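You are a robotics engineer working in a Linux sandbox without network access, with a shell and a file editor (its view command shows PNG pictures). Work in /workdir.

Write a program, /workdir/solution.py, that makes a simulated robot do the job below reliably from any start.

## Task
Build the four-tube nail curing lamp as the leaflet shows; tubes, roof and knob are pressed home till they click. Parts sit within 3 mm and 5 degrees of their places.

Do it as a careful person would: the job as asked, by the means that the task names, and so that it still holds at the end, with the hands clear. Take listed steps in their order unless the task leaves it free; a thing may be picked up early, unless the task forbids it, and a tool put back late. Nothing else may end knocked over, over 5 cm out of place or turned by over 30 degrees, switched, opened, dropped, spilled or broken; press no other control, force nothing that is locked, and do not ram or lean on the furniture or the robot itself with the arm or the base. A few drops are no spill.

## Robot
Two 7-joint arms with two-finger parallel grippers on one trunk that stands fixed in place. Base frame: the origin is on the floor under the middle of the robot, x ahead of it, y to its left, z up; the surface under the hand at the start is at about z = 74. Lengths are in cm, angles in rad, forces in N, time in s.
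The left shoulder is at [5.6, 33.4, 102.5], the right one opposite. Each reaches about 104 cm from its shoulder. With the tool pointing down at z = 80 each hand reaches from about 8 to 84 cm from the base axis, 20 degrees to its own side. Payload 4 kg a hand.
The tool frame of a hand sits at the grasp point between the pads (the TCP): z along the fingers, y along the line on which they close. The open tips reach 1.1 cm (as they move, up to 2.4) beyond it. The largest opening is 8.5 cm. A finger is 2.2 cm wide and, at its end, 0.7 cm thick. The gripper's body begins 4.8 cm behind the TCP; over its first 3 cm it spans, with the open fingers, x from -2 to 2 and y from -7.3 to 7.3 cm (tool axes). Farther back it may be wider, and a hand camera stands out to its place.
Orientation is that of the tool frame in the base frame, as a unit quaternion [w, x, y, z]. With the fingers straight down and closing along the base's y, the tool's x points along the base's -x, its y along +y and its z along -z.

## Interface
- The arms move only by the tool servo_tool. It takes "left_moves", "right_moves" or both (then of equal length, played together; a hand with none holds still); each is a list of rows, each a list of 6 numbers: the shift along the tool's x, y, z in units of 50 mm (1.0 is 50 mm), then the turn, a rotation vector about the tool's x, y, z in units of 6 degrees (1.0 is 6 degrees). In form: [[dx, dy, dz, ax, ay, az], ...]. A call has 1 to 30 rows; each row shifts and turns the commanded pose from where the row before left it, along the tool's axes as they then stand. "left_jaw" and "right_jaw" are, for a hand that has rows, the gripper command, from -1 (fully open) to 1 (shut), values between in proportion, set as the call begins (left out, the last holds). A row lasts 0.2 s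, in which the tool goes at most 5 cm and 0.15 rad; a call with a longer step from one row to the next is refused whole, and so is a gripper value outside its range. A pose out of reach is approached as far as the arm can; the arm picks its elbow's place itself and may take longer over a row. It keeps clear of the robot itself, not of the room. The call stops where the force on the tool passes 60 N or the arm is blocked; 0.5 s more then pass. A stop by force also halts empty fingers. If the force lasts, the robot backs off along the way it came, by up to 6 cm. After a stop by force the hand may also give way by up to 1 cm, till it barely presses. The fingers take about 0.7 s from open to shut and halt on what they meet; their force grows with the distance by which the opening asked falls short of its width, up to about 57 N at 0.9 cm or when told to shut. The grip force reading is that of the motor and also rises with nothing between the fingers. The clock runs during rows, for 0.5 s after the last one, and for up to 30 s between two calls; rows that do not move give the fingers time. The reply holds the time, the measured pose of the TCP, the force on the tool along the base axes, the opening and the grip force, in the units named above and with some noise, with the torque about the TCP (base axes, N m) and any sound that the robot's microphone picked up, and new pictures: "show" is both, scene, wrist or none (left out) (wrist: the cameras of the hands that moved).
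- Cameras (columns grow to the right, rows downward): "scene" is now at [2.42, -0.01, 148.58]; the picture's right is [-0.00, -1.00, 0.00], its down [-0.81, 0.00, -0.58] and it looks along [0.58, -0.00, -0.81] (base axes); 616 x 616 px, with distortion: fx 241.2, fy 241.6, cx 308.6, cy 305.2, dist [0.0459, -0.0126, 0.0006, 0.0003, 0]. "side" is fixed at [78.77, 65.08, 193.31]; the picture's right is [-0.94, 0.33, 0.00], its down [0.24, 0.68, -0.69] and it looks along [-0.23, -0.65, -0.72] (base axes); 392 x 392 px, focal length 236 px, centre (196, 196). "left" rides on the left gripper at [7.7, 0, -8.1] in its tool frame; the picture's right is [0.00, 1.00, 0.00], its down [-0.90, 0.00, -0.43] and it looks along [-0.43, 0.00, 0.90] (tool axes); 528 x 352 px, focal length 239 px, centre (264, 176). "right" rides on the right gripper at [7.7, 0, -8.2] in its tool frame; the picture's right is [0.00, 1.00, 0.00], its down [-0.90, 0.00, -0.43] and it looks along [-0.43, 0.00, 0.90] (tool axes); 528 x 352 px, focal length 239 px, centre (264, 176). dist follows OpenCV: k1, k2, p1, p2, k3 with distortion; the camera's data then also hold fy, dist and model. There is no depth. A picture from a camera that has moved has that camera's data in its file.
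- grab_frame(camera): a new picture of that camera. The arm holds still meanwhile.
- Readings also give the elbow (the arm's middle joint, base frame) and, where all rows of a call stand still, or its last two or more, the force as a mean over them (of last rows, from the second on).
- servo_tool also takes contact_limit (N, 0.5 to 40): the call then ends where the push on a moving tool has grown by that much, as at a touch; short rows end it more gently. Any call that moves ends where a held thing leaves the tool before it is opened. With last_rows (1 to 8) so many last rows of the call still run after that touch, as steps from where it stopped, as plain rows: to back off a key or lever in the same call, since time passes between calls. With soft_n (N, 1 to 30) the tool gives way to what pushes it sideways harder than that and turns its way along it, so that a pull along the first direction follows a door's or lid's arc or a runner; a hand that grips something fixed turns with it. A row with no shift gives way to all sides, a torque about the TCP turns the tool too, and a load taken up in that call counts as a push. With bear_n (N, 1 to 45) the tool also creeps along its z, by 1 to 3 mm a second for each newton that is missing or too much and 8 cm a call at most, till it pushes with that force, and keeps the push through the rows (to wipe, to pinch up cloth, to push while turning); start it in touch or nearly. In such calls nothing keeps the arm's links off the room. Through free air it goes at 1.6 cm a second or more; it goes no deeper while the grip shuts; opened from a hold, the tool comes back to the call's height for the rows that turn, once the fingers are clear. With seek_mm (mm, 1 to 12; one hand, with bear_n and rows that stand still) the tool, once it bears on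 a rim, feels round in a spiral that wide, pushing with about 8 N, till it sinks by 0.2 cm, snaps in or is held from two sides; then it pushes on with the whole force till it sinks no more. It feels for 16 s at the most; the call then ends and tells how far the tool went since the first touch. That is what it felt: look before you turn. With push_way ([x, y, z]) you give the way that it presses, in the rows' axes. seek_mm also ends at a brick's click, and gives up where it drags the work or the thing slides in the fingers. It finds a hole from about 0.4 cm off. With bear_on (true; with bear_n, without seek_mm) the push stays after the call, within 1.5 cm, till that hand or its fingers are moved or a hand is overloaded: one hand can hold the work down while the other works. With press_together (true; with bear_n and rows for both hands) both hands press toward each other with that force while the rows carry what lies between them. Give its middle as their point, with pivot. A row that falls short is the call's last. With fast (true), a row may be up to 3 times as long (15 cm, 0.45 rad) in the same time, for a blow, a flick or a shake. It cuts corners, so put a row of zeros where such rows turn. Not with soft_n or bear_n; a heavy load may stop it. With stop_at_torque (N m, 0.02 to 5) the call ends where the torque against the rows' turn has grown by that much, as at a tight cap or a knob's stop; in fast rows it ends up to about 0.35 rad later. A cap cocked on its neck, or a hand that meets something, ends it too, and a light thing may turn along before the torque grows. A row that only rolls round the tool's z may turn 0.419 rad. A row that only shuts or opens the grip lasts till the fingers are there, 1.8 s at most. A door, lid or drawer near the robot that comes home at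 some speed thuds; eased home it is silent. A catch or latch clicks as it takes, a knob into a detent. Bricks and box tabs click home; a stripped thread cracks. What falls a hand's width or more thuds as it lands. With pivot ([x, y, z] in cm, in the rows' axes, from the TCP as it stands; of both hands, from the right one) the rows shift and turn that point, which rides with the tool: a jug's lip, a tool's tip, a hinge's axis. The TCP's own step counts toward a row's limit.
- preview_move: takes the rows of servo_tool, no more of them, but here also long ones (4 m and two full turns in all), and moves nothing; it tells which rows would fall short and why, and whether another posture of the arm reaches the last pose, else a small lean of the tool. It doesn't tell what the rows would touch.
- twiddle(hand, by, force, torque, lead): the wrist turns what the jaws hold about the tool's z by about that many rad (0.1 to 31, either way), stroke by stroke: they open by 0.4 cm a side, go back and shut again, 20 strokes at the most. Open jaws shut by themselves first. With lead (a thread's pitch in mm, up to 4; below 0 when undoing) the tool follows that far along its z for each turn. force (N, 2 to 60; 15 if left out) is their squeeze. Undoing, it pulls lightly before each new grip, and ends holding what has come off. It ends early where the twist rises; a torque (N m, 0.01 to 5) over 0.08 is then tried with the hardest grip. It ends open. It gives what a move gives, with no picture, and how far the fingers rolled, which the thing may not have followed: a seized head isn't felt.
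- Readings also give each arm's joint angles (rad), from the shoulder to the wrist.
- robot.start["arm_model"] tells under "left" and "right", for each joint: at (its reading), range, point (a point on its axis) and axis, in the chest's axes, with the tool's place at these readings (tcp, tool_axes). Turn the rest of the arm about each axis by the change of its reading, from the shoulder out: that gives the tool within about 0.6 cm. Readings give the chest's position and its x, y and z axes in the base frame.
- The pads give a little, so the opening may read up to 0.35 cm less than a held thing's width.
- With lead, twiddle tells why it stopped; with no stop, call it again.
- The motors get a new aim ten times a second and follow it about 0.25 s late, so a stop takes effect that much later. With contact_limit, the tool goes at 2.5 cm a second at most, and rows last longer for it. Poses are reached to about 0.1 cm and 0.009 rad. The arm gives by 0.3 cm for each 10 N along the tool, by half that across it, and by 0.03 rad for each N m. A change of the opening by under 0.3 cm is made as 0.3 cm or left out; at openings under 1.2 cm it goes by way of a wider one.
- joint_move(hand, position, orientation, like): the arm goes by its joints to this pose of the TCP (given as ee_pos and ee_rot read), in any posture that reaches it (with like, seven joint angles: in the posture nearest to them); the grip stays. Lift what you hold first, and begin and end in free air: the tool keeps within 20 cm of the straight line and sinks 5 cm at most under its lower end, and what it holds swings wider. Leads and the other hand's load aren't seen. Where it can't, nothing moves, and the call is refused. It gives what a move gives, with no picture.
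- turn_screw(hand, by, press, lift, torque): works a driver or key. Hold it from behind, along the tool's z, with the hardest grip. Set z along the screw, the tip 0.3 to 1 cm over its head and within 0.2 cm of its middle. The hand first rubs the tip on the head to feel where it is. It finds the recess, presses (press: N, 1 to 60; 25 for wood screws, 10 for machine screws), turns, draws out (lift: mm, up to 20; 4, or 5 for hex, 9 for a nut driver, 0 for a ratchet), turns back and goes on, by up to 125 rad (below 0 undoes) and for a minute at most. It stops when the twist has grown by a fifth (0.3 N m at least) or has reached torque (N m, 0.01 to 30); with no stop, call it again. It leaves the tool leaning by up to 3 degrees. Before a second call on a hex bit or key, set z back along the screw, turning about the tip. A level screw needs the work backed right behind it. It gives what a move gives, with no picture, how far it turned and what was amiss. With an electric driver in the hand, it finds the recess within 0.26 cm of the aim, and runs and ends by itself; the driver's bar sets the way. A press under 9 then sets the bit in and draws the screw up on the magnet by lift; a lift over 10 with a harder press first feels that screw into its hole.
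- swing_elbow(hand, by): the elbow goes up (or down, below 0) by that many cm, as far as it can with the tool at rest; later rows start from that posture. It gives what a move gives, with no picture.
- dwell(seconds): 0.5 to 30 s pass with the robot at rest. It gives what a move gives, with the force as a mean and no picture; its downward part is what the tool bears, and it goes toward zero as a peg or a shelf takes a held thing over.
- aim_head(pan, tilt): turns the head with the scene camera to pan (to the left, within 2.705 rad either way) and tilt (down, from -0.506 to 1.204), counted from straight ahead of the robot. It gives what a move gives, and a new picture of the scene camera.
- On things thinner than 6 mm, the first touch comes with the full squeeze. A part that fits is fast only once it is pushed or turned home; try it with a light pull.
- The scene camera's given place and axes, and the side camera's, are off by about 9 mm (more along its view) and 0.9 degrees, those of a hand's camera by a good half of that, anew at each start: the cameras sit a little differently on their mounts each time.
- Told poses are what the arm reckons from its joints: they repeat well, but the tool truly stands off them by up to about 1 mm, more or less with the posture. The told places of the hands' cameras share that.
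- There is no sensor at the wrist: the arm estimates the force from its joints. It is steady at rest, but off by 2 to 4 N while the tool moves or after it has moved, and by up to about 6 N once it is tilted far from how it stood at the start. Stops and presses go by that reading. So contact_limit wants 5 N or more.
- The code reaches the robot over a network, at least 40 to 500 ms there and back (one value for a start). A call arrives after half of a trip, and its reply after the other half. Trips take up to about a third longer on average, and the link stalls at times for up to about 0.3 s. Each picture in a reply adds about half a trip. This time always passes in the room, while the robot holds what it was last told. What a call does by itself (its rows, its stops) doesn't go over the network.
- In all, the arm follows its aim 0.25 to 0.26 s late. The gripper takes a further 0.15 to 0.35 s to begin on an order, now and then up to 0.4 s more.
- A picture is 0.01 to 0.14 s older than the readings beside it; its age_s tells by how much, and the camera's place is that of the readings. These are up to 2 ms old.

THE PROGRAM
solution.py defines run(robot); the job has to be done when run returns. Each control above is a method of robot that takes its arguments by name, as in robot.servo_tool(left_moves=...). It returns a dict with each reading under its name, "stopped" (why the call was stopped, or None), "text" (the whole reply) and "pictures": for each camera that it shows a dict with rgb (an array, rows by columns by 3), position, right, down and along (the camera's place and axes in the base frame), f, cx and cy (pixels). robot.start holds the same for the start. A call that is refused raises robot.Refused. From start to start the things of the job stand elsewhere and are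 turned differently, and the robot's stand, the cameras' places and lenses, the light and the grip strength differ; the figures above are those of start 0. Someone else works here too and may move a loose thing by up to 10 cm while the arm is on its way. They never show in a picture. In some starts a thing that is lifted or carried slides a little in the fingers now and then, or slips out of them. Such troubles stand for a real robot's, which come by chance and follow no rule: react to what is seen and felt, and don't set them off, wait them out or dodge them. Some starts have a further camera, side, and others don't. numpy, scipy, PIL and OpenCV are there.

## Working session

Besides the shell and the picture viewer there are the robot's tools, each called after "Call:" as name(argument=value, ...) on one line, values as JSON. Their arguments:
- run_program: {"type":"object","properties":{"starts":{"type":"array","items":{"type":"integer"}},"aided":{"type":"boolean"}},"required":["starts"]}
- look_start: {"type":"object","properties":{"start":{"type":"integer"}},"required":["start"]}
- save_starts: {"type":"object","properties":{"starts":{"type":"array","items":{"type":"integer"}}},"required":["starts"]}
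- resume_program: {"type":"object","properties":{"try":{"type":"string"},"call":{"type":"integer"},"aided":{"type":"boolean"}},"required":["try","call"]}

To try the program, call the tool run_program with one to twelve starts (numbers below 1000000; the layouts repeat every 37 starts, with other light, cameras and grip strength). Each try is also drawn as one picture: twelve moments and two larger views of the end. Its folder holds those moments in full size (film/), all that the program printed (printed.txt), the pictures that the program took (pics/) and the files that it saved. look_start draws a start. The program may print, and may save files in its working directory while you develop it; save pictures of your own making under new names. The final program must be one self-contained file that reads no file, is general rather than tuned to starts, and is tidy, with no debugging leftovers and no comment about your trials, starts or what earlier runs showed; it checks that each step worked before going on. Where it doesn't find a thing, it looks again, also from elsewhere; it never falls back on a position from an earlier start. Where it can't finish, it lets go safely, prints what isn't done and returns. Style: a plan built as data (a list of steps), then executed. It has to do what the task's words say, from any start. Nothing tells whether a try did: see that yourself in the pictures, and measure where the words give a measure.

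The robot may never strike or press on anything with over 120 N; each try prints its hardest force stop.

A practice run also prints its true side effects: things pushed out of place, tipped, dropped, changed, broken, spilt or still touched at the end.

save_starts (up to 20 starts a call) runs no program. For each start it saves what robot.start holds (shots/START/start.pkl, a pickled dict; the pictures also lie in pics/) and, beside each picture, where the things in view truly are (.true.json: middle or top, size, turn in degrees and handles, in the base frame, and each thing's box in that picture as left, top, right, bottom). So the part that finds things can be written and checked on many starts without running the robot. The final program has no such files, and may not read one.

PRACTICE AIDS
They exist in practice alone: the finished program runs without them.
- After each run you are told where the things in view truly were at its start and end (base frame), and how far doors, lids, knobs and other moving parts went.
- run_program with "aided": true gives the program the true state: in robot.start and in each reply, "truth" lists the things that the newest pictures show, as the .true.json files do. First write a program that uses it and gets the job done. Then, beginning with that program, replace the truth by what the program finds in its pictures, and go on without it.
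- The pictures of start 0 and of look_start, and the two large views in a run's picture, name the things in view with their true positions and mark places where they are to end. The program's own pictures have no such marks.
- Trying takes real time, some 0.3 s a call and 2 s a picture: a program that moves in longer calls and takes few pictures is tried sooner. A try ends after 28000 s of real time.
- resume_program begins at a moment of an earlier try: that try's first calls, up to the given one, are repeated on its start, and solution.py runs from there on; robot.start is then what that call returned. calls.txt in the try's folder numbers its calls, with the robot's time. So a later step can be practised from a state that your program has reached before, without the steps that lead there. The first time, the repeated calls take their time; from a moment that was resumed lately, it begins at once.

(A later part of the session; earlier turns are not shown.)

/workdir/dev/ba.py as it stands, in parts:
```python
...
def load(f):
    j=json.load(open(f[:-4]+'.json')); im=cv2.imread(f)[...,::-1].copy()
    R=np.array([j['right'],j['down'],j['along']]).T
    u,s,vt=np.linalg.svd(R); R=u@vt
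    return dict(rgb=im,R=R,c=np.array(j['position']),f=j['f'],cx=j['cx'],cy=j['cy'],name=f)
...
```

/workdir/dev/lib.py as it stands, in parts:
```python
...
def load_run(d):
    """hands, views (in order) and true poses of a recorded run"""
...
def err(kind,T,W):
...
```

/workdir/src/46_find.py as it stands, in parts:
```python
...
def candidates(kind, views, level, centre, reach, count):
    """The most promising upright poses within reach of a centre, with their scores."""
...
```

```bash
cd /workdir && cat src/46_find.py src/48_calibrate.py src/50_choose.py src/60_travel.py
```

```text
# ---------------------------------------------------------------- finding things by their colours

CELL = 0.25
WHITE, PLAIN, ROSE, VIOLET, BRASS = range(5)


def ramp(value, low, high):
    return np.clip((value - low) / (high - low), 0, 1)


def colour_classes(view):
    """For each pixel, how well it fits each of the colours; a last channel says that it is not hidden."""
    r, g, b = np.moveaxis(np.log(cv2.GaussianBlur(view.raw, (0, 0), 0.7) * view.hand.balance + 12), -1, 0)
    light = np.minimum(np.minimum(r, g), b)
    plain = ramp(np.hypot(r - g, b - g), 0.13, 0.05)
    classes = np.stack([ramp(light - np.percentile(light, 97), -0.4, -0.1) * (0.5 + 0.5 * plain), plain,
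                        ramp(r - g, 0.04, 0.13) * ramp(b - g, -0.13, -0.04) * ramp(r - b, -0.04, 0.03),
                        ramp(b - g, 0.15, 0.3) * ramp(r - g, -0.08, 0.02),
                        ramp(r - b, 0.4, 1.0), np.ones_like(r)], axis=-1)
    free = np.ones(r.shape, np.uint8)
    for box in finger_boxes(view.gap):
        corners = apply(inverse(view.hand.mount), list(itertools.product(*box.T)))
        cv2.fillConvexPoly(free, cv2.convexHull(view.pixels(corners).astype(np.int32)), 0)
    return (classes * free[..., None]).astype(np.float32)


def area(x, y, z, colour, weight):
    """A mark: points spread over a level rectangle, which should (or with a weight below 0 should not) show a colour."""
    axes = [np.linspace(a, b, 1 + int(np.ceil(np.sqrt(1.5 * (b - a))))) for a, b in (x, y)]
    points = np.array(list(itertools.product(*axes)))
    return [(points, z, colour, weight / len(points))]


def border(x, y, z, colour, weight):
    return [mark for xs, ys in (((x[0], x[0]), y), ((x[1], x[1]), y), (x, (y[0], y[0])), (x, (y[1], y[1])))
            for mark in area(xs, ys, z, colour, weight / 4)]


MARKS = {
    "body": area((-11.6, 11.6), (5.6, 9.9), 9.2, WHITE, 0.6) + area((-9, 9), (-10, -9), 1.1, WHITE, 0.2)
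            + area((-9, 9), (-9, -1), 1.1, WHITE, 0.2) + area((-11, 11), (-11.5, -11.5), 1.1, WHITE, -0.3)
            + area((-13.2, -13.2), (-10, 0), 1.1, WHITE, -0.15) + area((13.2, 13.2), (-10, 0), 1.1, WHITE, -0.15)
            + border((-13, 13), (4.2, 11.3), 9.2, WHITE, -0.3),
    "pan": area((-9, 9), (-6.5, -6.5), 1.2, ROSE, 0.6) + area((-8.5, 8.5), (-3, 5.8), 0, PLAIN, 0.4)
           + border((-10.6, 10.6), (-8.3, 7.8), 0, PLAIN, -0.25) + border((-8.5, 8.5), (-9, -3.5), 1.2, ROSE, -0.6),
    "tube": area((-1.1, 1.1), (4.3, 6.1), 1, VIOLET, 0.6) + border((-2.7, 2.7), (2.2, 8.8), 1, VIOLET, -0.6)
            + area((-0.7, -0.7), (-7, 2), 0.6, PLAIN, 0.2) + area((0.7, 0.7), (-7, 2), 0.6, PLAIN, 0.2),
    "wall": area((0, 0), (-6.8, 6.8), 7.6, ROSE, 0.6) + border((-1.2, 1.2), (-8.2, 8.2), 7.6, ROSE, -0.6)
            + [mark for y in (-6.9, 6.9) for z in (2, 5) for mark in area((0, 0), (y, y), z, ROSE, 0.1)],
    "roof": border((-11.2, 11.2), (-6.2, 6.2), 1.2, ROSE, 0.6) + border((-6, 6), (-3.5, 3.5), 1.2, ROSE, 0.4)
            + border((-12.8, 12.8), (-7.9, 7.9), 1.2, ROSE, -0.6),
    "knob": area((-0.5, 0.5), (-0.5, 0.5), 0.6, BRASS, 1.5) + border((-2, 2), (-2, 2), 0.6, BRASS, -1.5)
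            + area((0, 0), (0, 0), 0.6, BRASS, 0.2),
}
HEADINGS = {"body": range(0, 360, 4), "pan": range(0, 360, 3), "tube": range(0, 360, 5),
            "wall": range(0, 180, 3), "roof": range(0, 180, 4), "knob": (0,)}


def candidates(kind, views, level, centre, reach, count):
    """The most promising upright poses within reach of a centre, with their scores."""
    margin = int(18 / CELL)
    xs, ys = (np.arange(c - r - margin * CELL, c + r + margin * CELL, CELL) for c, r in zip(centre, reach))
    ground = np.stack([*np.meshgrid(xs, ys, indexing="ij"), np.full((len(xs), len(ys)), level)], axis=-1)
    maps = {}
    for z in {mark[1] for mark in MARKS[kind]}:
        total = sum(view.from_above(ground + z * UP) for view in views)
        maps[z] = np.ascontiguousarray(np.moveaxis(total / np.maximum(total[..., -1:], 1), -1, 0))
    size = np.array([len(xs), len(ys)]) - 2 * margin
    best, best_heading = np.full(size, -np.inf, np.float32), np.zeros(size)
    for angle in HEADINGS[kind]:
        score = np.zeros(size, np.float32)
        for points, z, colour, weight in MARKS[kind]:
            for i, j in np.round(points @ turn("z", angle)[:2, :2].T / CELL).astype(int) + margin:
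                score += np.float32(weight) * maps[z][colour, i:i + size[0], j:j + size[1]]
        best_heading[score > best] = angle
        best = np.maximum(best, score)
    peaks = np.argwhere((best == cv2.dilate(best, np.ones((9, 9)))) & (best > 0.08))
    peaks = sorted(map(tuple, peaks), key=lambda peak: -best[peak])[:count]
    return [(best[i, j], shift(xs[i + margin], ys[j + margin], level) @ turn("z", best_heading[i, j])) for i, j in peaks]


# ---------------------------------------------------------------- calibrating the hands' cameras

def balance_white(hand, views):
    """Take the lightest things in view, such as the lamp's body, to be white."""
    rgb = np.concatenate([view.raw.reshape(-1, 3) for view in views])
    rgb = rgb[rgb.max(axis=1) < 235]
    light = rgb.min(axis=1)
    white = np.median(rgb[light >= np.percentile(light, 97)], axis=0)
    hand.balance = (white.mean() / white).astype(np.float32)


def calibrate_on_fingers(hand, view):
    """Shift the camera on its mount until the open fingers show where they should."""
    hand.mount = hand.told_mount
    point, _, across, _, _ = visible_outline(SHAPES["fingers"], view.tool, view, ())
    light = np.log(cv2.GaussianBlur(view.raw[..., 1], (0, 0), 1.5) + 12)
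    side, along = np.arange(-1.8, 1.81, 0.12), np.arange(-3, 3.01, 0.25)
    shifts = np.stack(np.meshgrid(side, side, along), axis=-1).reshape(-1, 1, 3)
    outer, inner = (cv2.remap(light, view.pixels(apply(inverse(hand.mount), point + by * across) - shifts).astype(np.float32),
                              None, cv2.INTER_LINEAR, borderMode=cv2.BORDER_REPLICATE) for by in (0.13, -0.13))
    hand.mount = hand.mount @ shift(*shifts[np.argmax(np.clip(outer - inner, -0.3, 0.6).mean(axis=1)), 0])
    fingers = fit(SHAPES["fingers"], view.tool, [view], leeway(0.3, 0.3, 0.3, 0.3, 0.3, 0.3), spread=3)
    hand.mount = inverse(fingers.pose) @ view.camera
    return fingers.support


def calibrate_on_body(hand, views, body):
    """Adjust the camera's mount and the body's pose together; returns the pose and the worst view's support."""
    sigma = np.r_[leeway(3, 3, 3, 0.05, 0.05, 10), leeway(1, 1, 1, 0.6, 0.6, 0.6)]
    level = shift(*body[:3, 3]) @ turn("z", heading(body[:, 0]))
    for spread in np.r_[7, 7, narrowing(6)]:
        parts = [edge_equations(SHAPES["body"], body, view, (), spread) for view in views]
        offsets, rows = [part[0] for part in parts], [np.c_[part[1], part[2]] for part in parts]
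        for view in views:
            offset, _, by_camera, _ = edge_equations(SHAPES["fingers"], view.tool, view, (), min(spread, 3))
            offsets.append(offset)
            rows.append(np.c_[0 * by_camera, by_camera])
        J, offset = np.concatenate(rows), np.concatenate(offsets)
        strayed = np.r_[difference(level, body), difference(hand.told_mount, hand.mount)]
        step = np.linalg.solve(J.T @ J + np.diag(sigma ** -2), J.T @ offset - strayed / sigma ** 2)
        body, hand.mount = body @ nudge(step[:6]), hand.mount @ nudge(step[6:])
    return body, min(part[3].mean() if len(part[3]) else 0 for part in parts)

# ---------------------------------------------------------------- choosing hands, grips and postures

HOVER = 9.0


def room_clearance(T, gap, body):
    """A hand's least gap to the table and to the leaflet, which leans back behind the work."""
    balls = placed_balls(T, hand_balls(gap))
    x, y, z = (balls[:, :3] - body[:3, 3]).T
    foot = max(17, x[0] + 5)
    slope = (foot + 0.55 * z - x) / np.hypot(1, 0.55)
    leaflet = np.max([slope, np.abs(y) - 26, z - 28], axis=0)
    return (np.minimum(leaflet, z + 1.5) - balls[:, 3]).min()


def housing_clearance(balls, body):
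    centre = np.array([0, (HOUSING_FACE + HOUSING_BACK) / 2, 0])
    half = np.array([12.2, (HOUSING_BACK - HOUSING_FACE) / 2, HOUSING_TOP])
    local = apply(inverse(body), balls[:, :3])
    box = np.linalg.norm(np.maximum(np.abs(local - centre) - half, 0), axis=1)
    shaft = np.linalg.norm(local - (*SHAFT, HOUSING_TOP + 0.5), axis=1) - 0.7
    return (np.minimum(box, shaft) - balls[:, 3]).min()


@dataclass
class Choice:
    cost: float
    hand: Hand
    grip: Grip
    spin: np.ndarray  # which of its like ways round the part goes in
    take_joints: np.ndarray
    seat_joints: np.ndarray
    hold: np.ndarray = None  # the other hand's pose on the housing, in the body's frame
    hold_joints: np.ndarray = None


def taking_path(hand, part, grip):
    """Tool poses: hovering over the part, just above it, and gripping it."""
    tip = shift(0, 0, finger_reach(grip.width))
    T = part @ grip.tool @ tip @ turn("x", grip.twist) @ inverse(tip)
    return [hand.arm.eased(raised(T, HOVER)), raised(T, 3), T]


def seating_path(hand, body, step, tool_in_part):
    """Tool poses: hovering over the lamp, just short of the part's place, and with the part in it."""
    seated = step.seat @ tool_in_part
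    before = body @ moved(seated, LEAD_IN[step.kind])
    return [hand.arm.eased(raised(before, RISE[step.kind])), before, body @ seated]


def station_cost(hand, poses, gap, body):
    cost, joints = hand.arm.posture_for(poses)
    if np.isfinite(cost):
        cost += 2 * max(-room_clearance(poses[-1], gap, body), 0) ** 2
    return cost, joints


HOLDS = [(shift(x, 8.3, HOUSING_TOP) @ turn("z", way) @ turn("y", lean) @ turn("z", facing - way)
          @ turn("x", 180) @ shift(0, 0, -finger_reach(0) - 0.9 * np.sin(np.radians(lean))),
          (lean / 40) ** 2 + (x / 5) ** 2)
         for x in (-4, 0, 3) for lean in (0, 15, 30, 45)
         for way in (range(0, 360, 30) if lean else (0,)) for facing in range(0, 360, 45)]


def hold_options(hand, body):
    """Ways for a hand to press on top of the housing."""
    options = []
    for hold, cost in HOLDS:
        T = body @ hold
        more, _ = station_cost(hand, [raised(T, 5), T], 0, body)
        balls = placed_balls(T, hand_balls(0))
        if np.isfinite(more) and housing_clearance(balls[8:], body) > 1.5:
            options.append((cost + more, hold, np.r_[balls, placed_balls(raised(T, 5), hand_balls(0))]))
    return options


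def add_hold(choice, path, body, options):
    """Complete a choice with the way to hold the body down that leaves most room."""
    worker, holder = choice.hand, choice.hand.other
    swept = [placed_balls(T, hand_balls(choice.grip.opening)) for T in path]
    swept.append(worker.arm.link_balls(*worker.arm.forward(choice.seat_joints)[:2]))
    swept = np.concatenate(swept)
    if not options:
        choice.cost = np.inf
        return
    gaps = clearance(np.array([option[2] for option in options]), swept)
    costs = np.array([option[0] for option in options]) + 0.8 * np.maximum(3 - gaps, 0) ** 2
    costs[gaps < 0.5] = np.inf
    best = np.inf
    for index in np.argsort(costs)[:12]:
        T = body @ options[index][1]
        cost, joints = holder.arm.posture_for([raised(T, 5), T], swept)
        if cost + costs[index] < best:
            best, choice.hold, choice.hold_joints = cost + costs[index], options[index][1], joints
    choice.cost += best


def choose(hands, step, part, body):
    """The hand and grip with which this part is best taken and put in its place."""
    choices = []
    for hand in hands:
        holds, seats = None, {}
        for grip in GRIPS[step.kind]:
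            cost, take_joints = station_cost(hand, taking_path(hand, part, grip), grip.opening, body)
            if not np.isfinite(cost):
                continue
            for angle in SYMMETRY[step.kind]:
                spin = turn("z", angle)
                path = seating_path(hand, body, step, spin @ grip.tool)
                key = np.round(path[-1], 2).__add__(0.0).tobytes()
                if key not in seats:
                    seats[key] = station_cost(hand, path, grip.opening, body)
                more, seat_joints = seats[key]
                if not np.isfinite(more):
                    continue
                roll = 0.05 * abs(seat_joints[6] - take_joints[6])
                choice = Choice(grip.cost + cost + more + roll, hand, grip, spin, take_joints, seat_joints)
                if step.kind == "tube":
                    holds = hold_options(hand.other, body) if holds is None else holds
                    add_hold(choice, path, body, holds)
                choices.append(choice)
    best = min(choices, key=lambda choice: choice.cost, default=None)
    if best is None or not np.isfinite(best.cost):
        raise Trouble("no hand reaches both the part and its place")
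    return best


# ---------------------------------------------------------------- getting about

TRAVEL_LEVEL = 13.0  # over the table; clears the finished lamp


def swing_clearance(hand, start, end, load, body):
    """Least gap to the work, the leaflet and the other arm along a move by the joints."""
    others, least = hand.other.balls(), np.inf
    own = np.r_[hand_balls(hand.gap), load]
    for share in np.linspace(0, 1, 21):
        elbow, wrist, T = hand.arm.forward(start + share * (end - start))
        balls = placed_balls(T, own)
        height = (balls[:, 2] - balls[:, 3]).min() - body[2, 3]
        least = min(least, height - TRAVEL_LEVEL + 3.5, room_clearance(T, hand.gap, body) + 2,
                    clearance(np.r_[balls, hand.arm.link_balls(elbow, wrist)], others))
    return least


def aloft(hand, T, load, body, extra=0.0):
    """The pose lifted until hand and load are over everything on the table."""
    balls = placed_balls(T, np.r_[hand_balls(hand.gap), load])
    lift = body[2, 3] + TRAVEL_LEVEL + extra - (balls[:, 2] - balls[:, 3]).min()
    return hand.arm.eased(raised(T, lift)) if lift > 0.3 else T


def nearest_posture(hand, T, like):
    options = hand.arm.postures(T)
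    if options is None or not np.isfinite(options[1]).any():
        return None
    q, cost, _ = options
    return q[np.argmin(np.abs(q - like).sum(axis=1) + np.where(np.isfinite(cost), 0, np.inf))]


def resting_pose(hand, body):
    return shift(38, 48 * hand.side, body[2, 3] + 30) @ turn("z", 135) @ turn("x", 180)


def travel(hand, target, joints, body, load=np.empty((0, 4))):
    """Bring a hand to a pose in the given posture, over the work and round the other arm."""
    distance, angle = apart(hand.tool, target)
    if distance < 8 and angle < 30 and np.abs(joints - hand.joints).max() < 0.45:
        return hand.move(target)
    routes = []
    for detour, extra in itertools.product((False, True), (0, 3, 6, 10)):
        first, last = (aloft(hand, T, load, body, extra) for T in (hand.tool, target))
        stops = [(last, nearest_posture(hand, last, joints))]
        if detour:
            rest = moved(last, resting_pose(hand, body)[:3, 3] - last[:3, 3])
            stops.insert(0, (rest, nearest_posture(hand, rest, joints)))
        chain = [nearest_posture(hand, first, hand.joints)] + [q for _, q in stops]
        if any(q is None for q in chain):
            continue
        room = min(swing_clearance(hand, a, b, load, body) for a, b in zip(chain, chain[1:]))
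        routes.append((room, first, stops))
        if room > 2:
            break
    if not routes:
        raise Trouble(f"the {hand.name} hand finds no way there")
    _, first, stops = max(routes, key=lambda route: route[0])
    if apart(hand.tool, first)[0] > 0.3:
        hand.move(first)
    for stop in stops:
        hand.swing(*stop)
    return hand.move(target)


def go(hand, target, body):
    cost, joints = hand.arm.posture_for([target])
    if not np.isfinite(cost):
        raise Trouble(f"out of the {hand.name} hand's reach")
    return travel(hand, target, joints, body)


def park(hand, body):
    if apart(hand.tool, resting_pose(hand, body))[0] > 5:
        go(hand, resting_pose(hand, body), body)



def viewpoint(hand, target, facing, lean, distance):
    """The tool pose from which a point shows a little above the middle of the picture."""
    sight = apply(hand.told_mount, (0, -0.2 * distance, distance))
    return shift(*target) @ turn("z", facing) @ turn("y", lean) @ turn("x", 180) @ shift(*-sight)


def look_at(hand, target, body, facings=range(0, 360, 45), distance=30):
    """Take a picture of a point from whichever of these sides is easiest."""
    options, others = [], hand.other.balls()
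    for facing, lean in itertools.product(facings, (-15, 0, 20)):
        T = viewpoint(hand, target, facing, lean, distance)
        cost, joints = hand.arm.posture_for([T], others)
        room = min(room_clearance(T, hand.gap, body), clearance(placed_balls(T, hand_balls(hand.gap)), others))
        if np.isfinite(cost) and room > 3:
            options.append((cost + 0.15 * np.abs(joints - hand.joints).max() + (lean / 40) ** 2, T, joints))
    if not options:
        raise Trouble(f"the {hand.name} camera cannot get a view")
    travel(hand, *min(options, key=lambda option: option[0])[1:], body)
    return hand.look()
```

```bash
cd /workdir && cat dev/lib.py dev/rec.py dev/truth.py dev/x6.py dev/t_cal.py dev/x5.py dev/layouts.py dev/plan_all.py dev/mont.py; cat dev/x2.py
```

```text
import sys,glob,pickle,json,time; sys.path.insert(0,'/workdir/dev')
exec(''.join(open(f).read() for f in sorted(glob.glob('/workdir/src/*.py'))+['/workdir/dev/truth.py']))
from layouts import layout
np.set_printoptions(precision=3,suppress=True,linewidth=170)
TOLD=pose(Rotation.from_matrix([[0,-0.9028,-0.4301],[1,0,0],[0,-0.4301,0.9028]]).as_matrix(),(7.69,0,-8.13))
def told_camera(p): return pose(Rotation.from_matrix(np.array([p['right'],p['down'],p['along']]).T).as_matrix(),p['position'])
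class FakeHand:
    def __init__(s,name,mount=TOLD): s.name=name; s.mount=mount.copy(); s.told_mount=TOLD.copy(); s.balance=np.ones(3,np.float32)
def file_view(f,hand,gap=8.53):
    j=json.load(open(f[:-4]+'.json')); j['rgb']=cv2.imread(f)[...,::-1].copy()
    v=View(hand,j,told_camera(j)@inverse(TOLD),gap); v.name=f; return v
def draw(view,items,S=2,screens=(),spread=1.2):
    im=cv2.resize(np.clip(view.raw,0,255).astype(np.uint8)[...,::-1],None,fx=S,fy=S,interpolation=cv2.INTER_CUBIC)
    for k,T in items:
        sh=SHAPES[k] if isinstance(k,str) else k
        o=visible_outline(sh,T,view,list(screens)+([(view.tool,finger_boxes(view.gap))] if sh is not SHAPES['fingers'] else []))
        if not len(o[0]): continue
        off,w,_,_=seek_edges(view,inverse(view.camera)@T,o,spread)
        for p,d in zip(view.pixels(apply(inverse(view.camera)@T,o[0])),off):
            cv2.circle(im,tuple((((p+.5)*S-.5)*16).astype(int)),14,(0,200,0) if abs(d)<.6 else (0,200,255) if abs(d)<1.3 else (0,0,255),-1,cv2.LINE_AA,4)
    cv2.putText(im,'/'.join(getattr(view,'name','').replace('/pics','').split('/')[-2:]),(3,14),0,.5,(255,0,0),1)
    return im
def sheet(ims,cols=2,out='/workdir/pics/m.png'):
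    ims=list(ims)+[np.zeros_like(ims[0])]*(-len(ims)%cols)
    cv2.imwrite(out,np.concatenate([np.concatenate(ims[i:i+cols],1) for i in range(0,len(ims),cols)],0))
def load_run(d):
    """hands, views (in order) and true poses of a recorded run"""
    log=pickle.load(open(d+'/log.pkl','rb')); st=log[0][2]; H={}; V=[]
    tool=lambda r,s:pose(Rotation.from_quat(np.roll(r[s+'_ee_rot'],-1)).as_matrix(),r[s+'_ee_pos'])
    files={s:sorted(glob.glob(f'{d}/pics/*_{s}.png'))[1:] for s in('left','right')}
    for s in files: H[s]=FakeHand(s); H[s].told_mount=H[s].mount=inverse(tool(st,s))@told_camera(st['pictures'][s])
    for i,(n,kw,r) in enumerate(log[1:],1):
        for s,p in r.get('pictures',{}).items():
            if s not in files: continue
            f=files[s].pop(0); v=View(H[s],dict(p,rgb=cv2.imread(f)[...,::-1].copy()),tool(r,s),r[s+'_finger_gap']); v.name=f; v.call=i; v.truth=true_poses(r.get('truth',[])); V.append(v)
    n=int(d.split('start')[-1].strip('/'))
    return H,V,true_poses([t for v in layout(n%37).values() for t in v])
def err(kind,T,W):
    best=None
    for U in W[kind]:
        for a in ({'wall':(0,180),'roof':(0,180)}.get(kind,(0,))):
            d=difference(U@turn('z',a),T); d[3:]=np.degrees(d[3:])
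            if kind=='knob': d[5]=0
            c=np.linalg.norm(d[:2])+abs(d[5])*.1
            if best is None or c<best[0]: best=(c,d)
    return best[1]

import pickle, time
class Recorder:
    """Development only: logs every call."""
    def __init__(self, robot):
        self._r = robot; self.start = robot.start; self.Refused = robot.Refused; self.log = []
        self.add('start', {}, robot.start)
    def add(self, name, kw, reply):
        r = {k: v for k, v in reply.items() if k != 'pictures'}
        r['pictures'] = {c: {k: v for k, v in p.items() if k != 'rgb'} for c, p in reply.get('pictures', {}).items()}
        self.log.append((name, kw, r))
    def note(self, *a): self.log.append(('note', a, {}))
    def save(self): pickle.dump(self.log, open('log.pkl', 'wb'))
    def __getattr__(self, name):
        f = getattr(self._r, name)
        def call(**kw):
            try: reply = f(**kw)
            except self.Refused as e:
                self.log.append((name, kw, {'refused': str(e)})); raise
            self.add(name, kw, reply); return reply
        return call

def true_pose(t):
    """Development only: part frame from a truth entry (tilt ignored)."""
    n = t['name']; c = np.array(t['centre'], float); yaw = t.get('yaw', 0)
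    if n == 'tube lamp body': return 'body', shift(c[0], c[1], t['foot_top_z'][0]) @ turn('z', yaw)
    if n == 'mirror pan': return 'pan', shift(*c) @ turn('z', yaw) @ shift(0, 0, -0.8)
    if n == 'plug-in lamp tube': return 'tube', shift(*c) @ turn('z', yaw)
    if n == 'mirror side wall': return 'wall', shift(c[0], c[1], sum(t['foot_top_z']) / 2 - 3.85) @ turn('z', yaw + 90)
    if n == 'lamp roof': return 'roof', shift(*c) @ turn('z', yaw) @ shift(0, 0, -1.4)
    if n == 'timer knob': return 'knob', shift(*c) @ turn('z', yaw) @ shift(0, 0, -0.8)
    return None, None
def true_poses(things):
    out = {}
    for t in things:
        k, T = true_pose(t)
        if k: out.setdefault(k, []).append(T)
    return out

def run(robot):
    robot = Recorder(robot); rd = dict(robot.start)
    L, R = Hand(robot, 'left', rd), Hand(robot, 'right', rd); L.other, R.other = R, L
    body = true_poses(robot.start['truth'])['body'][0]; rough = shift(55, 0, 74)
    try:
        for h in (R, L):
            for x, y in ((46, 32), (64, 26)):
                look_at(h, (x, y * h.side, 75), rough, [180], 42)
        for h in (L, R):
            park(h.other, body)
            for f in ((180,), (105, 255)):
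                look_at(h, apply(body, (0, 0, 3)), body, f, 28)
    finally: robot.save()
exec(open('/workdir/dev/lib.py').read())
for d in sorted(glob.glob('runs/01[67]_*')):
    H,V,W=load_run(d); S=V[:4]; t=time.time()
    for h in H.values():
        own=[v for v in S if v.hand is h]; balance_white(h,own); s=calibrate_on_fingers(h,own[0]); print(d,h.name,h.balance,round(s,2),end=' ')
    C=candidates('body',S,74,(58,0),(26,35),6); print('t %.1f'%(time.time()-t))
    F=[fit(SHAPES['body'],T,S,leeway(1,1,1,.3,.3,4),spread=7) for s,T in C]
    print('   ',' | '.join('%.2f %.2f %d %s'%(s,f.support,f.count,'*' if np.abs(err('body',f.pose,W)).max()<2 else '') for (s,T),f in zip(C,F)),'t %.1f'%(time.time()-t))
    B=max(F,key=lambda f:f.support).pose; print('    first',err('body',C[0][1],W),err('body',B,W))
    for h in H.values():
        m0=h.mount; T,s=calibrate_on_body(h,[v for v in V[4:] if v.hand is h],B); dm=difference(m0,h.mount)
        print('   ',h.name,err('body',T,W),round(s,2),'mount change',dm[:3],np.degrees(dm[3:]))
    pickle.dump({k:(h.mount,h.balance) for k,h in H.items()},open('dev/cal_'+d.split('/')[-1]+'.pkl','wb'))

def run(robot):
    robot = Recorder(robot); rd = dict(robot.start)
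    L, R = Hand(robot, 'left', rd), Hand(robot, 'right', rd); L.other, R.other = R, L
    W = true_poses(robot.start['truth']); body = W['body'][0]; out = open('out.txt', 'w')
    np.set_printoptions(precision=2, suppress=True, linewidth=200)
    def pic(h, *kinds):
        r = robot.grab_frame(camera=h.name); P = true_poses(r['truth'])
        for k in kinds:
            for T in P.get(k, []):
                T = inverse(body) @ T
                if np.abs(T[:2, 3]).max() < 15: print('      ', len(robot.log), k, np.round(T[:3, 3], 2), round(heading(T[:, 0])), [t['tilt'] for t in r['truth'] if k in t['name']], file=out)
    def say(h, tag, ref):
        d = difference(body @ step.seat, h.tool @ inverse(ref))
        ex = [l[:250] for l in robot.log[-1][2]['text'].split('\n') if not l.startswith(('t:', 'left', 'right', 'chest'))]
        print(len(robot.log), rd['t'], tag, d[:3], np.degrees(d[3:]), 'F', np.round(h.force @ body[:3, :3], 1), 'g', h.gap, *ex, file=out)
    def fetch(step, part):
        c = choose([L, R], step, part, body); h = c.hand
        park(h.other, body)
        path = taking_path(h, part, c.grip)
        h.rest(1, gap=c.grip.opening)
        travel(h, path[0], c.take_joints, body)
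        h.move(path[1]); h.move(path[2], stride=1); h.rest(gap=0)
        h.move(path[1], stride=1); h.move(path[0])
        path = seating_path(h, body, step, c.spin @ c.grip.tool)
        travel(h, path[0], c.seat_joints, body, placed_balls(inverse(c.grip.tool), part_balls(step.kind)))
        h.move(path[1]); pic(h, step.kind)
        return c, h, path
    try:
        step = PLAN[5]
        c, h, path = fetch(step, sorted(W['wall'], key=lambda T: T[0, 3])[0]); G = c.spin @ c.grip.tool
        S = body @ step.seat
        at = lambda x, y, z, yaw=0: S @ shift(x, y, z) @ turn('z', yaw) @ G
        def poke(x, y, yaw=0):
            h.follow([at(x, y, 1.7, yaw), at(x + .4, y, 1.9, yaw), at(x + .4, y, 1.9, yaw)] + [at(x + a, y, z, yaw) for a, z in ((.2, 1.8), (0, 1.7), (0, 1.5), (0, 1.3), (0, 1.1), (0, .9))])
            say(h, 'poke %.2f %.2f %.1f' % (x, y, yaw), G)
            h.move_by(.8 * UP, stride=.4)
        for x in np.arange(-.2, .21, .04): poke(x, 0)
        pic(h, 'wall', 'body')
        for y in (-.3, -.2, -.1, .1, .2, .3): poke(0, y)
        pic(h, 'wall', 'body')
        for yaw in (-.8, -.4, .4, .8): poke(0, 0, yaw)
        pic(h, 'wall', 'body')
        for x, yaw in ((.2, 0), (-.2, 0), (.15, .4), (-.15, -.4), (.1, -.7)):
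            h.move(at(x, 0, 1.7, yaw)); h.move(at(x, 0, .7, yaw), stride=.15, contact_limit=5); say(h, 'touch %.2f %.1f' % (x, yaw), G)
            T = raised(h.aim, -.12); X = body[:3, 0]
            h.follow([T] + [moved(T, a * X) for a in (.1, .2, .3, .4, .3, .2, .1, 0, -.1, -.2, -.3, -.4, -.3, -.2, -.1, 0)]); say(h, '   sweep', G)
            h.move_by(-.3 * UP, stride=.15); say(h, '   down', G)
            h.move_by(1.2 * UP, stride=.4); pic(h, 'wall', 'body')
    finally: out.close(); robot.save()
import pickle,json,glob,numpy as np
def layout(n):
    T={}
    for f in sorted(glob.glob(f'shots/{n}/pics/*.true.json')):
        j=json.load(open(f))
        for t in (j if isinstance(j,list) else j['things']):
            T.setdefault(t['name'],{})[tuple(t['centre'])]=t
    return {k:list(v.values()) for k,v in T.items()}
if __name__=='__main__':
    print(json.dumps(layout(2))[:1500])
    for n in range(37):
        s=pickle.load(open(f'shots/{n}/start.pkl','rb')); L=layout(n)
        f=lambda k:' '.join('%5.1f %5.1f %4.1f %4.0f %2.0f'%(*t['centre'],t['yaw'],t['tilt']) for t in L.get(k,[]))
        print('%2d'%n,'B',f('tube lamp body'),'|TB',f('lamp tube board')[:22],'|P',f('mirror pan'),'|R',f('lamp roof'),'|',np.round(s['left_joint angles'],1).tolist(),np.round(s['right_joint angles'],1).tolist())
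import sys,glob,pickle,time; sys.path.insert(0,'dev')
exec(''.join(open(f).read() for f in sorted(glob.glob('src/[1-5]*.py'))+['dev/truth.py']))
from layouts import layout
class Rb: pass
for n in (map(int,sys.argv[1:]) if sys.argv[1:] else range(37)):
    rb=Rb(); rb.start=pickle.load(open(f'shots/{n}/start.pkl','rb')); rd=dict(rb.start)
    L,R=Hand(rb,'left',rd),Hand(rb,'right',rd); L.other,R.other=R,L
    W=true_poses([t for v in layout(n).values() for t in v]); body=W['body'][0]
    out=[]; t0=time.time()
    for st in PLAN:
        c=[]
        for i,p in enumerate(W.get(st.kind,[])):
            try: c.append((choose([L,R],st,p,body),i))
            except Trouble: pass
            if st.kind=='tube' and c: break
        if not c: out.append(st.kind[0]+':NONE' if W.get(st.kind) else '?'); continue
        ch,i=min(c,key=lambda a:a[0].cost); W[st.kind].pop(i)
        lean=np.degrees(np.arcsin(ch.grip.tool[2,0]))
        out.append('%s:%s%.0f%s=%.1f'%(st.kind[0],ch.hand.name[0],-lean,'/%d'%ch.grip.twist if ch.grip.twist else '',ch.cost)+('h%.0f'%(180-tilt(ch.hold)) if ch.hold is not None else ''))
    print(n,'%.0f'%heading(body[:,0]),' '.join(out),'%.0fs'%(time.time()-t0),flush=True)
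import cv2,sys,numpy as np
# mont.py out scale cols files...
out,sc,cols=sys.argv[1],float(sys.argv[2]),int(sys.argv[3])
ims=[]
for f in sys.argv[4:]:
    rot=f.endswith('@'); f=f.rstrip('@')
    a=cv2.imread(f)
    if rot: a=a[::-1,::-1].copy()
    a=cv2.resize(a,None,fx=sc,fy=sc,interpolation=cv2.INTER_CUBIC if sc>1 else cv2.INTER_AREA)
    cv2.putText(a,f.split('/')[-1][:-4] if 'shots' not in f else f.split('/')[1],(3,14),0,0.5,(0,0,255),1)
    ims.append(a)
H=max(a.shape[0] for a in ims);W=max(a.shape[1] for a in ims)
rows=(len(ims)+cols-1)//cols
M=np.zeros((rows*H,cols*W,3),np.uint8)
for i,a in enumerate(ims): M[i//cols*H:i//cols*H+a.shape[0],i%cols*W:i%cols*W+a.shape[1]]=a
cv2.imwrite(out,M)
def run(robot):
    robot = Recorder(robot); rd = dict(robot.start)
    L, R = Hand(robot, 'left', rd), Hand(robot, 'right', rd); L.other, R.other = R, L
    W = true_poses(robot.start['truth']); body = W['body'][0]
    def pic(h, *kinds):
        r = robot.grab_frame(camera=h.name); P = true_poses(r['truth'])
        for k in kinds:
            for T in P.get(k, []):
                T = inverse(body) @ T
                if np.abs(T[:2, 3]).max() < 15: print('      ', len(robot.log), k, np.round(T[:3, 3], 2), round(heading(T[:, 0])), [t['tilt'] for t in r['truth'] if k in t['name']])
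    def say(h, tag, ref=None):
        T = inverse(body) @ h.tool
        ex = [l[:60] for l in rd['text'].split('\n') if not l.startswith(('t:', 'left', 'right', 'chest'))]
        print(len(robot.log), tag, np.round(T[:3, 3] - (0 if ref is None else (inverse(body) @ ref)[:3, 3]), 2), 'F', np.round(h.force @ body[:3, :3], 1), 'g', h.gap, *ex)
    def fetch(step, part):
        c = choose([L, R], step, part, body); h = c.hand
        park(h.other, body)
        path = taking_path(h, part, c.grip)
        h.rest(1, gap=c.grip.opening)
        travel(h, path[0], c.take_joints, body); pic(h)
        h.move(path[1]); pic(h); h.move(path[2], stride=1); h.rest(gap=0); say(h, 'gripped', path[2]); pic(h)
        h.move(path[1], stride=1); h.move(path[0]); pic(h)
        path = seating_path(h, body, step, c.spin @ c.grip.tool)
        travel(h, path[0], c.seat_joints, body, placed_balls(inverse(c.grip.tool), part_balls(step.kind))); pic(h)
        h.move(path[1]); h.move(path[1]); say(h, 'before', path[1]); pic(h, step.kind)
        return c, h, path
    try:
        for k, step in enumerate(PLAN[5:7]):
            c, h, path = fetch(step, sorted(W['wall'], key=lambda T: T[0, 3])[k])
            for off in ([(.35, 0, 0), (.2, 0, 0), (-.12, 0, 0), (0, 0, 1.5), (0, 0, 0)], [(0, -.4, 0), (0, -.2, 0), (0, .2, 0), (0, 0, 0)])[k]:
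                T = body @ step.seat @ shift(off[0], off[1], 0) @ turn('z', off[2]) @ c.spin @ c.grip.tool
                h.move(raised(T, 2)); h.move(raised(T, 1.5)); h.move(raised(T, -.4), stride=.2, contact_limit=7); say(h, str(off), T); pic(h, 'wall')
            h.rest(6, bear_n=12, push_way=[0, 0, 1]); say(h, 'bear', T)
            h.rest(2); say(h, 'after', T)
            h.rest(gap=c.grip.opening); say(h, 'open', T); h.move(path[0]); pic(h, 'wall', 'body')
        for step in PLAN[7:]:
            c, h, path = fetch(step, W[step.kind][0])
            for off in ([(.3, 0), (0, -.3), (0, 0)] if step.kind == 'roof' else [(.35, 0), (0, .2), (0, 0)]):
                T = body @ step.seat @ shift(*off, 0) @ c.spin @ c.grip.tool
                h.move(raised(T, 2)); h.move(raised(T, 1.5)); h.move(raised(T, -.4), stride=.2, contact_limit=6); say(h, str(off), T); pic(h, step.kind)
                if 'snap' in rd['text']: break
            for i in range(10):
                h.move_by([0, 0, -.15], rest=2); say(h, 'push', T)
                if 'heard' in rd['text']: break
            pic(h, step.kind, 'wall')
            h.move_by([0, 0, .15 * i]); h.rest(gap=c.grip.opening); h.move(raised(T, 9)); pic(h, step.kind, 'body')
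    finally: robot.save()
```

View /workdir/start0/pics/000_scene.png

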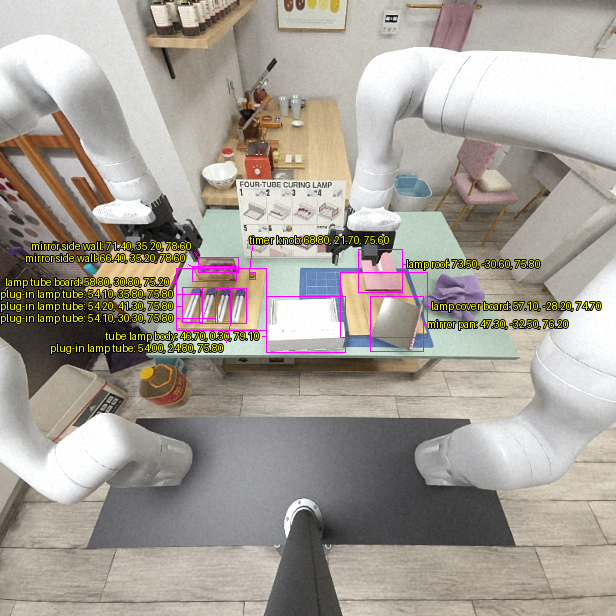

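```bash
cd /workdir && cat > dev/t_parts.py <<'EOF'
exec(open('/workdir/dev/lib.py').read())
kinds=sys.argv[1].split(',')
LEVEL={'pan':1.5,'tube':.8,'wall':.8,'roof':.8,'knob':.8}
for d in sorted(glob.glob('runs/01[67]_*')):
    H,V,W=load_run(d); S=V[:4]
    cal=pickle.load(open('dev/cal_'+d.split('/')[-1]+'.pkl','rb'))
    for k,h in H.items(): h.mount,h.balance=cal[k]
    for kind in kinds:
        t=time.time(); n=len(W.get(kind,[]))
        if not n: print(d,kind,'no truth'); continue
        C=candidates(kind,S,74+LEVEL[kind],(60,0),(28,58),n+3)
        out=[]
        for s,T in C:
            e=err(kind,T,W); ok=np.abs(e[:2]).max()<2.5
            out.append('%.2f'%s+('*[%.1f %.1f %.1f %.0f]'%(*e[:3],e[5]) if ok else '(%.0f %.0f)'%tuple(T[:2,3])))
        print(d[5:],kind,' '.join(out),'%.1fs'%(time.time()-t))
EOF
for k in pan tube wall roof knob; do python dev/t_parts.py $k; done
```

```text
016_start111 pan 0.80*[-0.4 0.1 0.1 1] 0.68*[2.4 0.0 0.1 1] 0.59(42 -44) 0.58(42 -30) 1.4s
016_start114 pan 0.69*[0.6 0.3 0.1 1] 0.69*[-0.7 0.2 0.1 1] 0.62*[2.4 0.3 0.1 1] 0.53(60 -27) 1.3s
017_start118 pan 0.84*[-0.0 0.2 0.1 -1] 0.74(40 -42) 0.63(40 -38) 0.50(41 -36) 1.3s
017_start125 pan 0.80*[0.2 0.1 0.0 -1] 0.68(48 -34) 0.52(60 -40) 0.45(59 -42) 1.3s
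017_start133 pan 0.80*[0.4 -0.1 0.0 1] 0.66(41 -38) 0.57(42 -35) 0.51(57 -19) 0.9s
017_start134 pan 0.86*[0.2 0.2 0.0 1] 0.61(50 -38) 0.55(52 -24) 0.51(47 -39) 0.9s
017_start141 pan 0.76*[0.1 0.3 0.3 -1] 0.65*[2.4 -0.0 0.3 -1] 0.56(37 -44) 0.54(36 -56) 1.1s
017_start145 pan 0.65*[-0.4 0.3 0.0 -1] 0.57(42 -31) 0.55(40 -34) 0.51(36 34) 1.1s
017_start147 pan 0.95*[0.3 0.2 0.0 -2] 0.80(42 -27) 0.80*[-2.4 0.3 0.0 -2] 0.67(42 -36) 1.2s
017_start21 pan 0.84*[0.1 0.0 0.0 -0] 0.70(50 -25) 0.64(38 -29) 0.59(37 -26) 1.1s
017_start31 pan 0.79*[0.1 0.0 0.0 0] 0.68*[2.4 0.1 0.0 0] 0.56(48 -41) 0.56(48 -30) 1.1s
017_start9 pan 0.85*[-0.6 0.1 0.3 1] 0.73(38 -36) 0.63(38 -32) 0.57(38 -44) 1.1s
016_start111 tube 0.99*[-0.2 0.0 -1.0 1] 0.99*[0.3 0.3 -1.0 1] 0.98*[0.3 0.2 -1.0 1] 0.97*[0.0 0.4 -1.0 1] 0.82(55 33) 0.82(55 28) 0.79(55 39) 0.6s
016_start114 tube 0.98*[-0.0 0.1 -1.0 -2] 0.96(69 48) 0.95*[-0.0 0.3 -1.0 -2] 0.95*[0.2 0.1 -1.0 -2] 0.95*[-0.0 0.1 -1.0 -2] 0.86(64 44) 0.80(74 45) 0.6s
017_start118 tube 1.00*[0.2 0.0 -1.0 -0] 1.00*[0.2 0.3 -1.0 -0] 0.99*[0.0 0.0 -1.0 -0] 0.99*[0.0 0.3 -1.0 -0] 0.82(50 24) 0.82(50 18) 0.82*[-2.2 1.0 -1.0 -30] 0.6s
017_start125 tube 1.00*[0.0 0.2 -1.0 -2] 1.00*[0.0 0.1 -1.0 3] 1.00*[0.2 -0.0 -1.0 3] 0.99*[-0.1 0.2 -1.0 -2] 0.81*[-2.4 1.3 -1.0 -32] 0.80(56 27) 0.79(54 29) 0.6s
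017_start133 tube 1.00*[0.0 0.3 -1.0 -0] 1.00*[0.0 0.3 -1.0 -0] 1.00*[0.0 0.3 -1.0 -0] 0.98*[-0.2 0.0 -1.0 -0] 0.82(50 18) 0.81(50 24) 0.80(50 30) 0.6s
017_start134 tube 1.00*[0.0 0.3 -1.0 -0] 1.00*[0.0 0.5 -1.0 -0] 1.00*[0.0 0.5 -1.0 -0] 0.99*[0.0 0.3 -1.0 -0] 0.98*[0.0 0.3 -1.0 -0] 0.81(65 24) 0.79(67 28) 0.4s
017_start141 tube 1.00*[0.2 0.1 -1.0 -0] 1.00*[0.0 0.1 -1.0 -0] 0.99*[0.0 0.1 -1.0 -0] 0.98*[0.0 0.1 -1.0 -0] 0.83*[-2.2 0.9 -1.0 -30] 0.81*[-2.2 1.2 -1.0 -30] 0.80(52 22) 0.4s
017_start145 tube 0.90(60 47) 0.87(64 44) 0.87(56 44) 0.81*[0.2 0.2 -1.0 -0] 0.80*[-0.2 0.3 -1.0 -0] 0.76(60 20) 0.76(59 41) 0.4s
017_start147 tube 1.00*[0.2 -0.1 -1.0 -0] 1.00*[0.2 -0.0 -1.0 -0] 1.00*[0.1 0.1 -1.0 -0] 0.99*[0.2 0.1 -1.0 -0] 0.81(51 31) 0.80*[-2.5 0.9 -1.0 -30] 0.79*[-2.2 1.0 -1.0 -30] 0.4s
017_start21 tube 1.00*[0.0 0.3 -1.0 -0] 1.00*[0.0 0.3 -1.0 -0] 1.00*[-0.2 0.3 -1.0 -0] 1.00*[-0.2 0.3 -1.0 -0] 1.00*[-0.2 0.5 -1.0 -0] 1.00*[-0.5 0.5 -1.0 -0] 0.99*[0.0 0.5 -1.0 -0] 0.4s
017_start31 tube 1.00*[-0.2 0.3 -1.0 -0] 1.00*[0.0 0.3 -1.0 -0] 1.00*[-0.2 0.3 -1.0 -0] 0.99*[0.0 0.3 -1.0 -0] 0.83(55 18) 0.81(55 30) 0.81(55 24) 0.4s
017_start9 tube 0.98*[0.2 0.3 -1.0 -0] 0.95*[0.0 0.0 -1.0 -0] 0.91*[0.0 0.3 -1.0 -0] 0.90*[0.0 0.3 -1.0 -0] 0.87(53 42) 0.83(50 40) 0.78(59 40) 0.5s
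016_start111 wall 0.92*[-0.2 0.0 -0.0 1] 0.90*[-0.2 0.0 -0.0 1] 0.85(43 -37) 0.74(71 -30) 0.73(72 -35) 0.5s
016_start114 wall 0.86*[-0.3 0.0 -0.0 1] 0.78*[0.5 -0.1 -0.0 -5] 0.71(72 -30) 0.66(72 -24) 0.65(70 -25) 0.5s
017_start118 wall 1.00(34 -42) 0.84*[0.0 0.0 -0.0 0] 0.83*[-0.2 -0.2 -0.0 0] 0.79(33 -45) 0.71(59 -45) 0.6s
017_start125 wall 0.89*[-0.1 0.0 -0.0 1] 0.87*[-0.1 0.1 -0.0 1] 0.74(62 -30) 0.72(62 -28) 0.70(66 -36) 0.6s
017_start133 wall 0.94(34 -36) 0.72*[-0.2 0.0 -0.0 0] 0.71(53 -38) 0.70(58 -31) 0.70(60 -38) 0.5s
017_start134 wall 0.82*[-0.2 0.0 -0.0 0] 0.81(52 -31) 0.76*[-0.2 0.0 -0.0 0] 0.71(74 -32) 0.71(74 -38) 0.5s
017_start141 wall 0.90*[-0.1 -0.1 -0.0 0] 0.90*[-0.2 -0.1 -0.0 0] 0.71(57 -46) 0.70(59 -38) 0.70(60 -43) 0.5s
017_start145 wall 0.87*[-0.2 0.1 -0.0 0] 0.85*[0.1 0.1 -0.0 0] 0.78(84 -14) 0.72(36 55) 0.71(36 54) 0.6s
017_start147 wall 0.74(64 -40) 0.74(59 -35) 0.74(65 -34) 0.74(62 -30) 0.73(67 -39) 0.6s
017_start21 wall 0.87*[0.0 0.2 -0.0 0] 0.73*[0.0 0.2 -0.0 0] 0.72(43 -29) 0.70(62 -22) 0.69(58 -24) 0.6s
017_start31 wall 0.86*[-0.2 0.0 -0.0 0] 0.80*[0.0 0.0 -0.0 0] 0.72(62 -27) 0.71(66 -38) 0.70(63 -32) 0.7s
017_start9 wall 0.75(72 -36) 0.74(68 -40) 0.72(70 -38) 0.71(69 -32) 0.71(70 -33) 0.7s
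016_start111 roof 0.95*[-0.5 0.3 0.4 1] 0.68(70 -30) 0.49(68 -26) 0.48(73 -36) 0.5s
016_start114 roof 0.96*[0.6 0.2 0.0 -1] 0.75*[-1.9 0.1 0.0 -1] 0.53(73 -34) 0.47(68 -32) 0.5s
017_start118 roof 1.00*[-0.2 0.3 0.0 -0] 0.52(60 -35) 0.49(65 -48) 0.49(65 -38) 0.5s
017_start125 roof 0.98*[0.4 0.1 0.0 1] 0.54(61 -30) 0.52(62 -33) 0.51(59 -35) 0.5s
017_start133 roof 0.99*[-0.1 0.0 0.0 -1] 0.66(58 -31) 0.50(63 -31) 0.50(64 -42) 0.5s
017_start134 roof 0.95*[-0.2 0.1 0.0 -1] 0.46(74 -27) 0.45(70 -42) 0.45(69 -32) 0.5s
017_start141 roof 1.00*[-0.1 0.2 0.0 2] 0.54(54 -48) 0.51(62 -38) 0.50(64 -48) 0.5s
017_start145 roof 0.97*[0.4 0.2 0.0 -2] 0.71(64 -25) 0.50(68 -34) 0.47(69 -24) 0.5s
017_start147 roof 0.97*[-0.5 0.2 0.4 -1] 0.71(61 -36) 0.52(73 -34) 0.52(62 -41) 0.5s
017_start21 roof 0.92*[0.4 -0.1 0.0 0] 0.69(65 -31) 0.47(70 -21) 0.47(70 -31) 0.5s
017_start31 roof 0.99*[-0.2 -0.0 0.0 -2] 0.59(61 -32) 0.58(62 -38) 0.56(60 -42) 0.5s
017_start9 roof 1.00*[0.4 0.1 0.4 1] 0.69(65 -36) 0.54(56 -36) 0.51(76 -36) 0.5s
016_start111 knob 1.61(39 53) 0.99*[0.5 -0.5 0.0 0] 0.77(45 53) 0.61(49 51) 0.2s
016_start114 knob 1.55(44 53) 1.08(43 49) 0.76(41 47) 0.74(54 51) 0.2s
017_start118 knob 1.58(37 46) 1.06(36 42) 0.99(38 42) 0.82(46 42) 0.2s
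017_start125 knob 1.57(39 49) 0.96(40 44) 0.94*[0.6 -0.4 0.0 0] 0.92(38 44) 0.2s
017_start133 knob 1.50(37 48) 1.01(36 44) 0.99(38 44) 0.90(43 49) 0.2s
017_start134 knob 1.54(44 48) 1.19(43 44) 0.95*[-0.2 -0.8 0.0 0] 0.76(53 45) 0.2s
017_start141 knob 1.59(37 46) 1.06(36 42) 0.96(38 42) 0.87*[-0.6 -0.5 0.0 0] 0.2s
017_start145 knob 1.42(39 53) 1.34(41 54) 0.84(49 52) 0.62*[-0.4 -0.5 0.0 0] 0.2s
017_start147 knob 1.49(37 51) 1.03(36 47) 0.97(38 46) 0.91(43 51) 0.2s
017_start21 knob 1.56(40 53) 0.86(46 54) 0.59(49 51) 0.50*[-0.5 0.5 0.0 0] 0.2s
017_start31 knob 1.54(40 48) 0.99*[0.8 -0.2 0.0 0] 0.94(41 44) 0.91(38 44) 0.2s
017_start9 knob 1.43(37 51) 1.06(36 47) 0.99(39 47) 0.86(43 51) 0.2s
```

```bash
cd /workdir && ls runs/017_start147/pics; python dev/mont.py pics/m.png 1.3 2 $(for s in 017_start147 017_start9 017_start145 016_start114; do ls runs/$s/pics/*_left.png | sed -n 2,3p; done)
```

```text
000_left.json
000_left.png
000_right.json
000_right.png
000_scene.json
000_scene.png
000_side.json
000_side.png
003_right.json
003_right.png
007_right.json
007_right.png
010_left.json
010_left.png
014_left.json
014_left.png
021_left.json
021_left.png
025_left.json
025_left.png
032_right.json
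032_right.png
036_right.json
036_right.png
```

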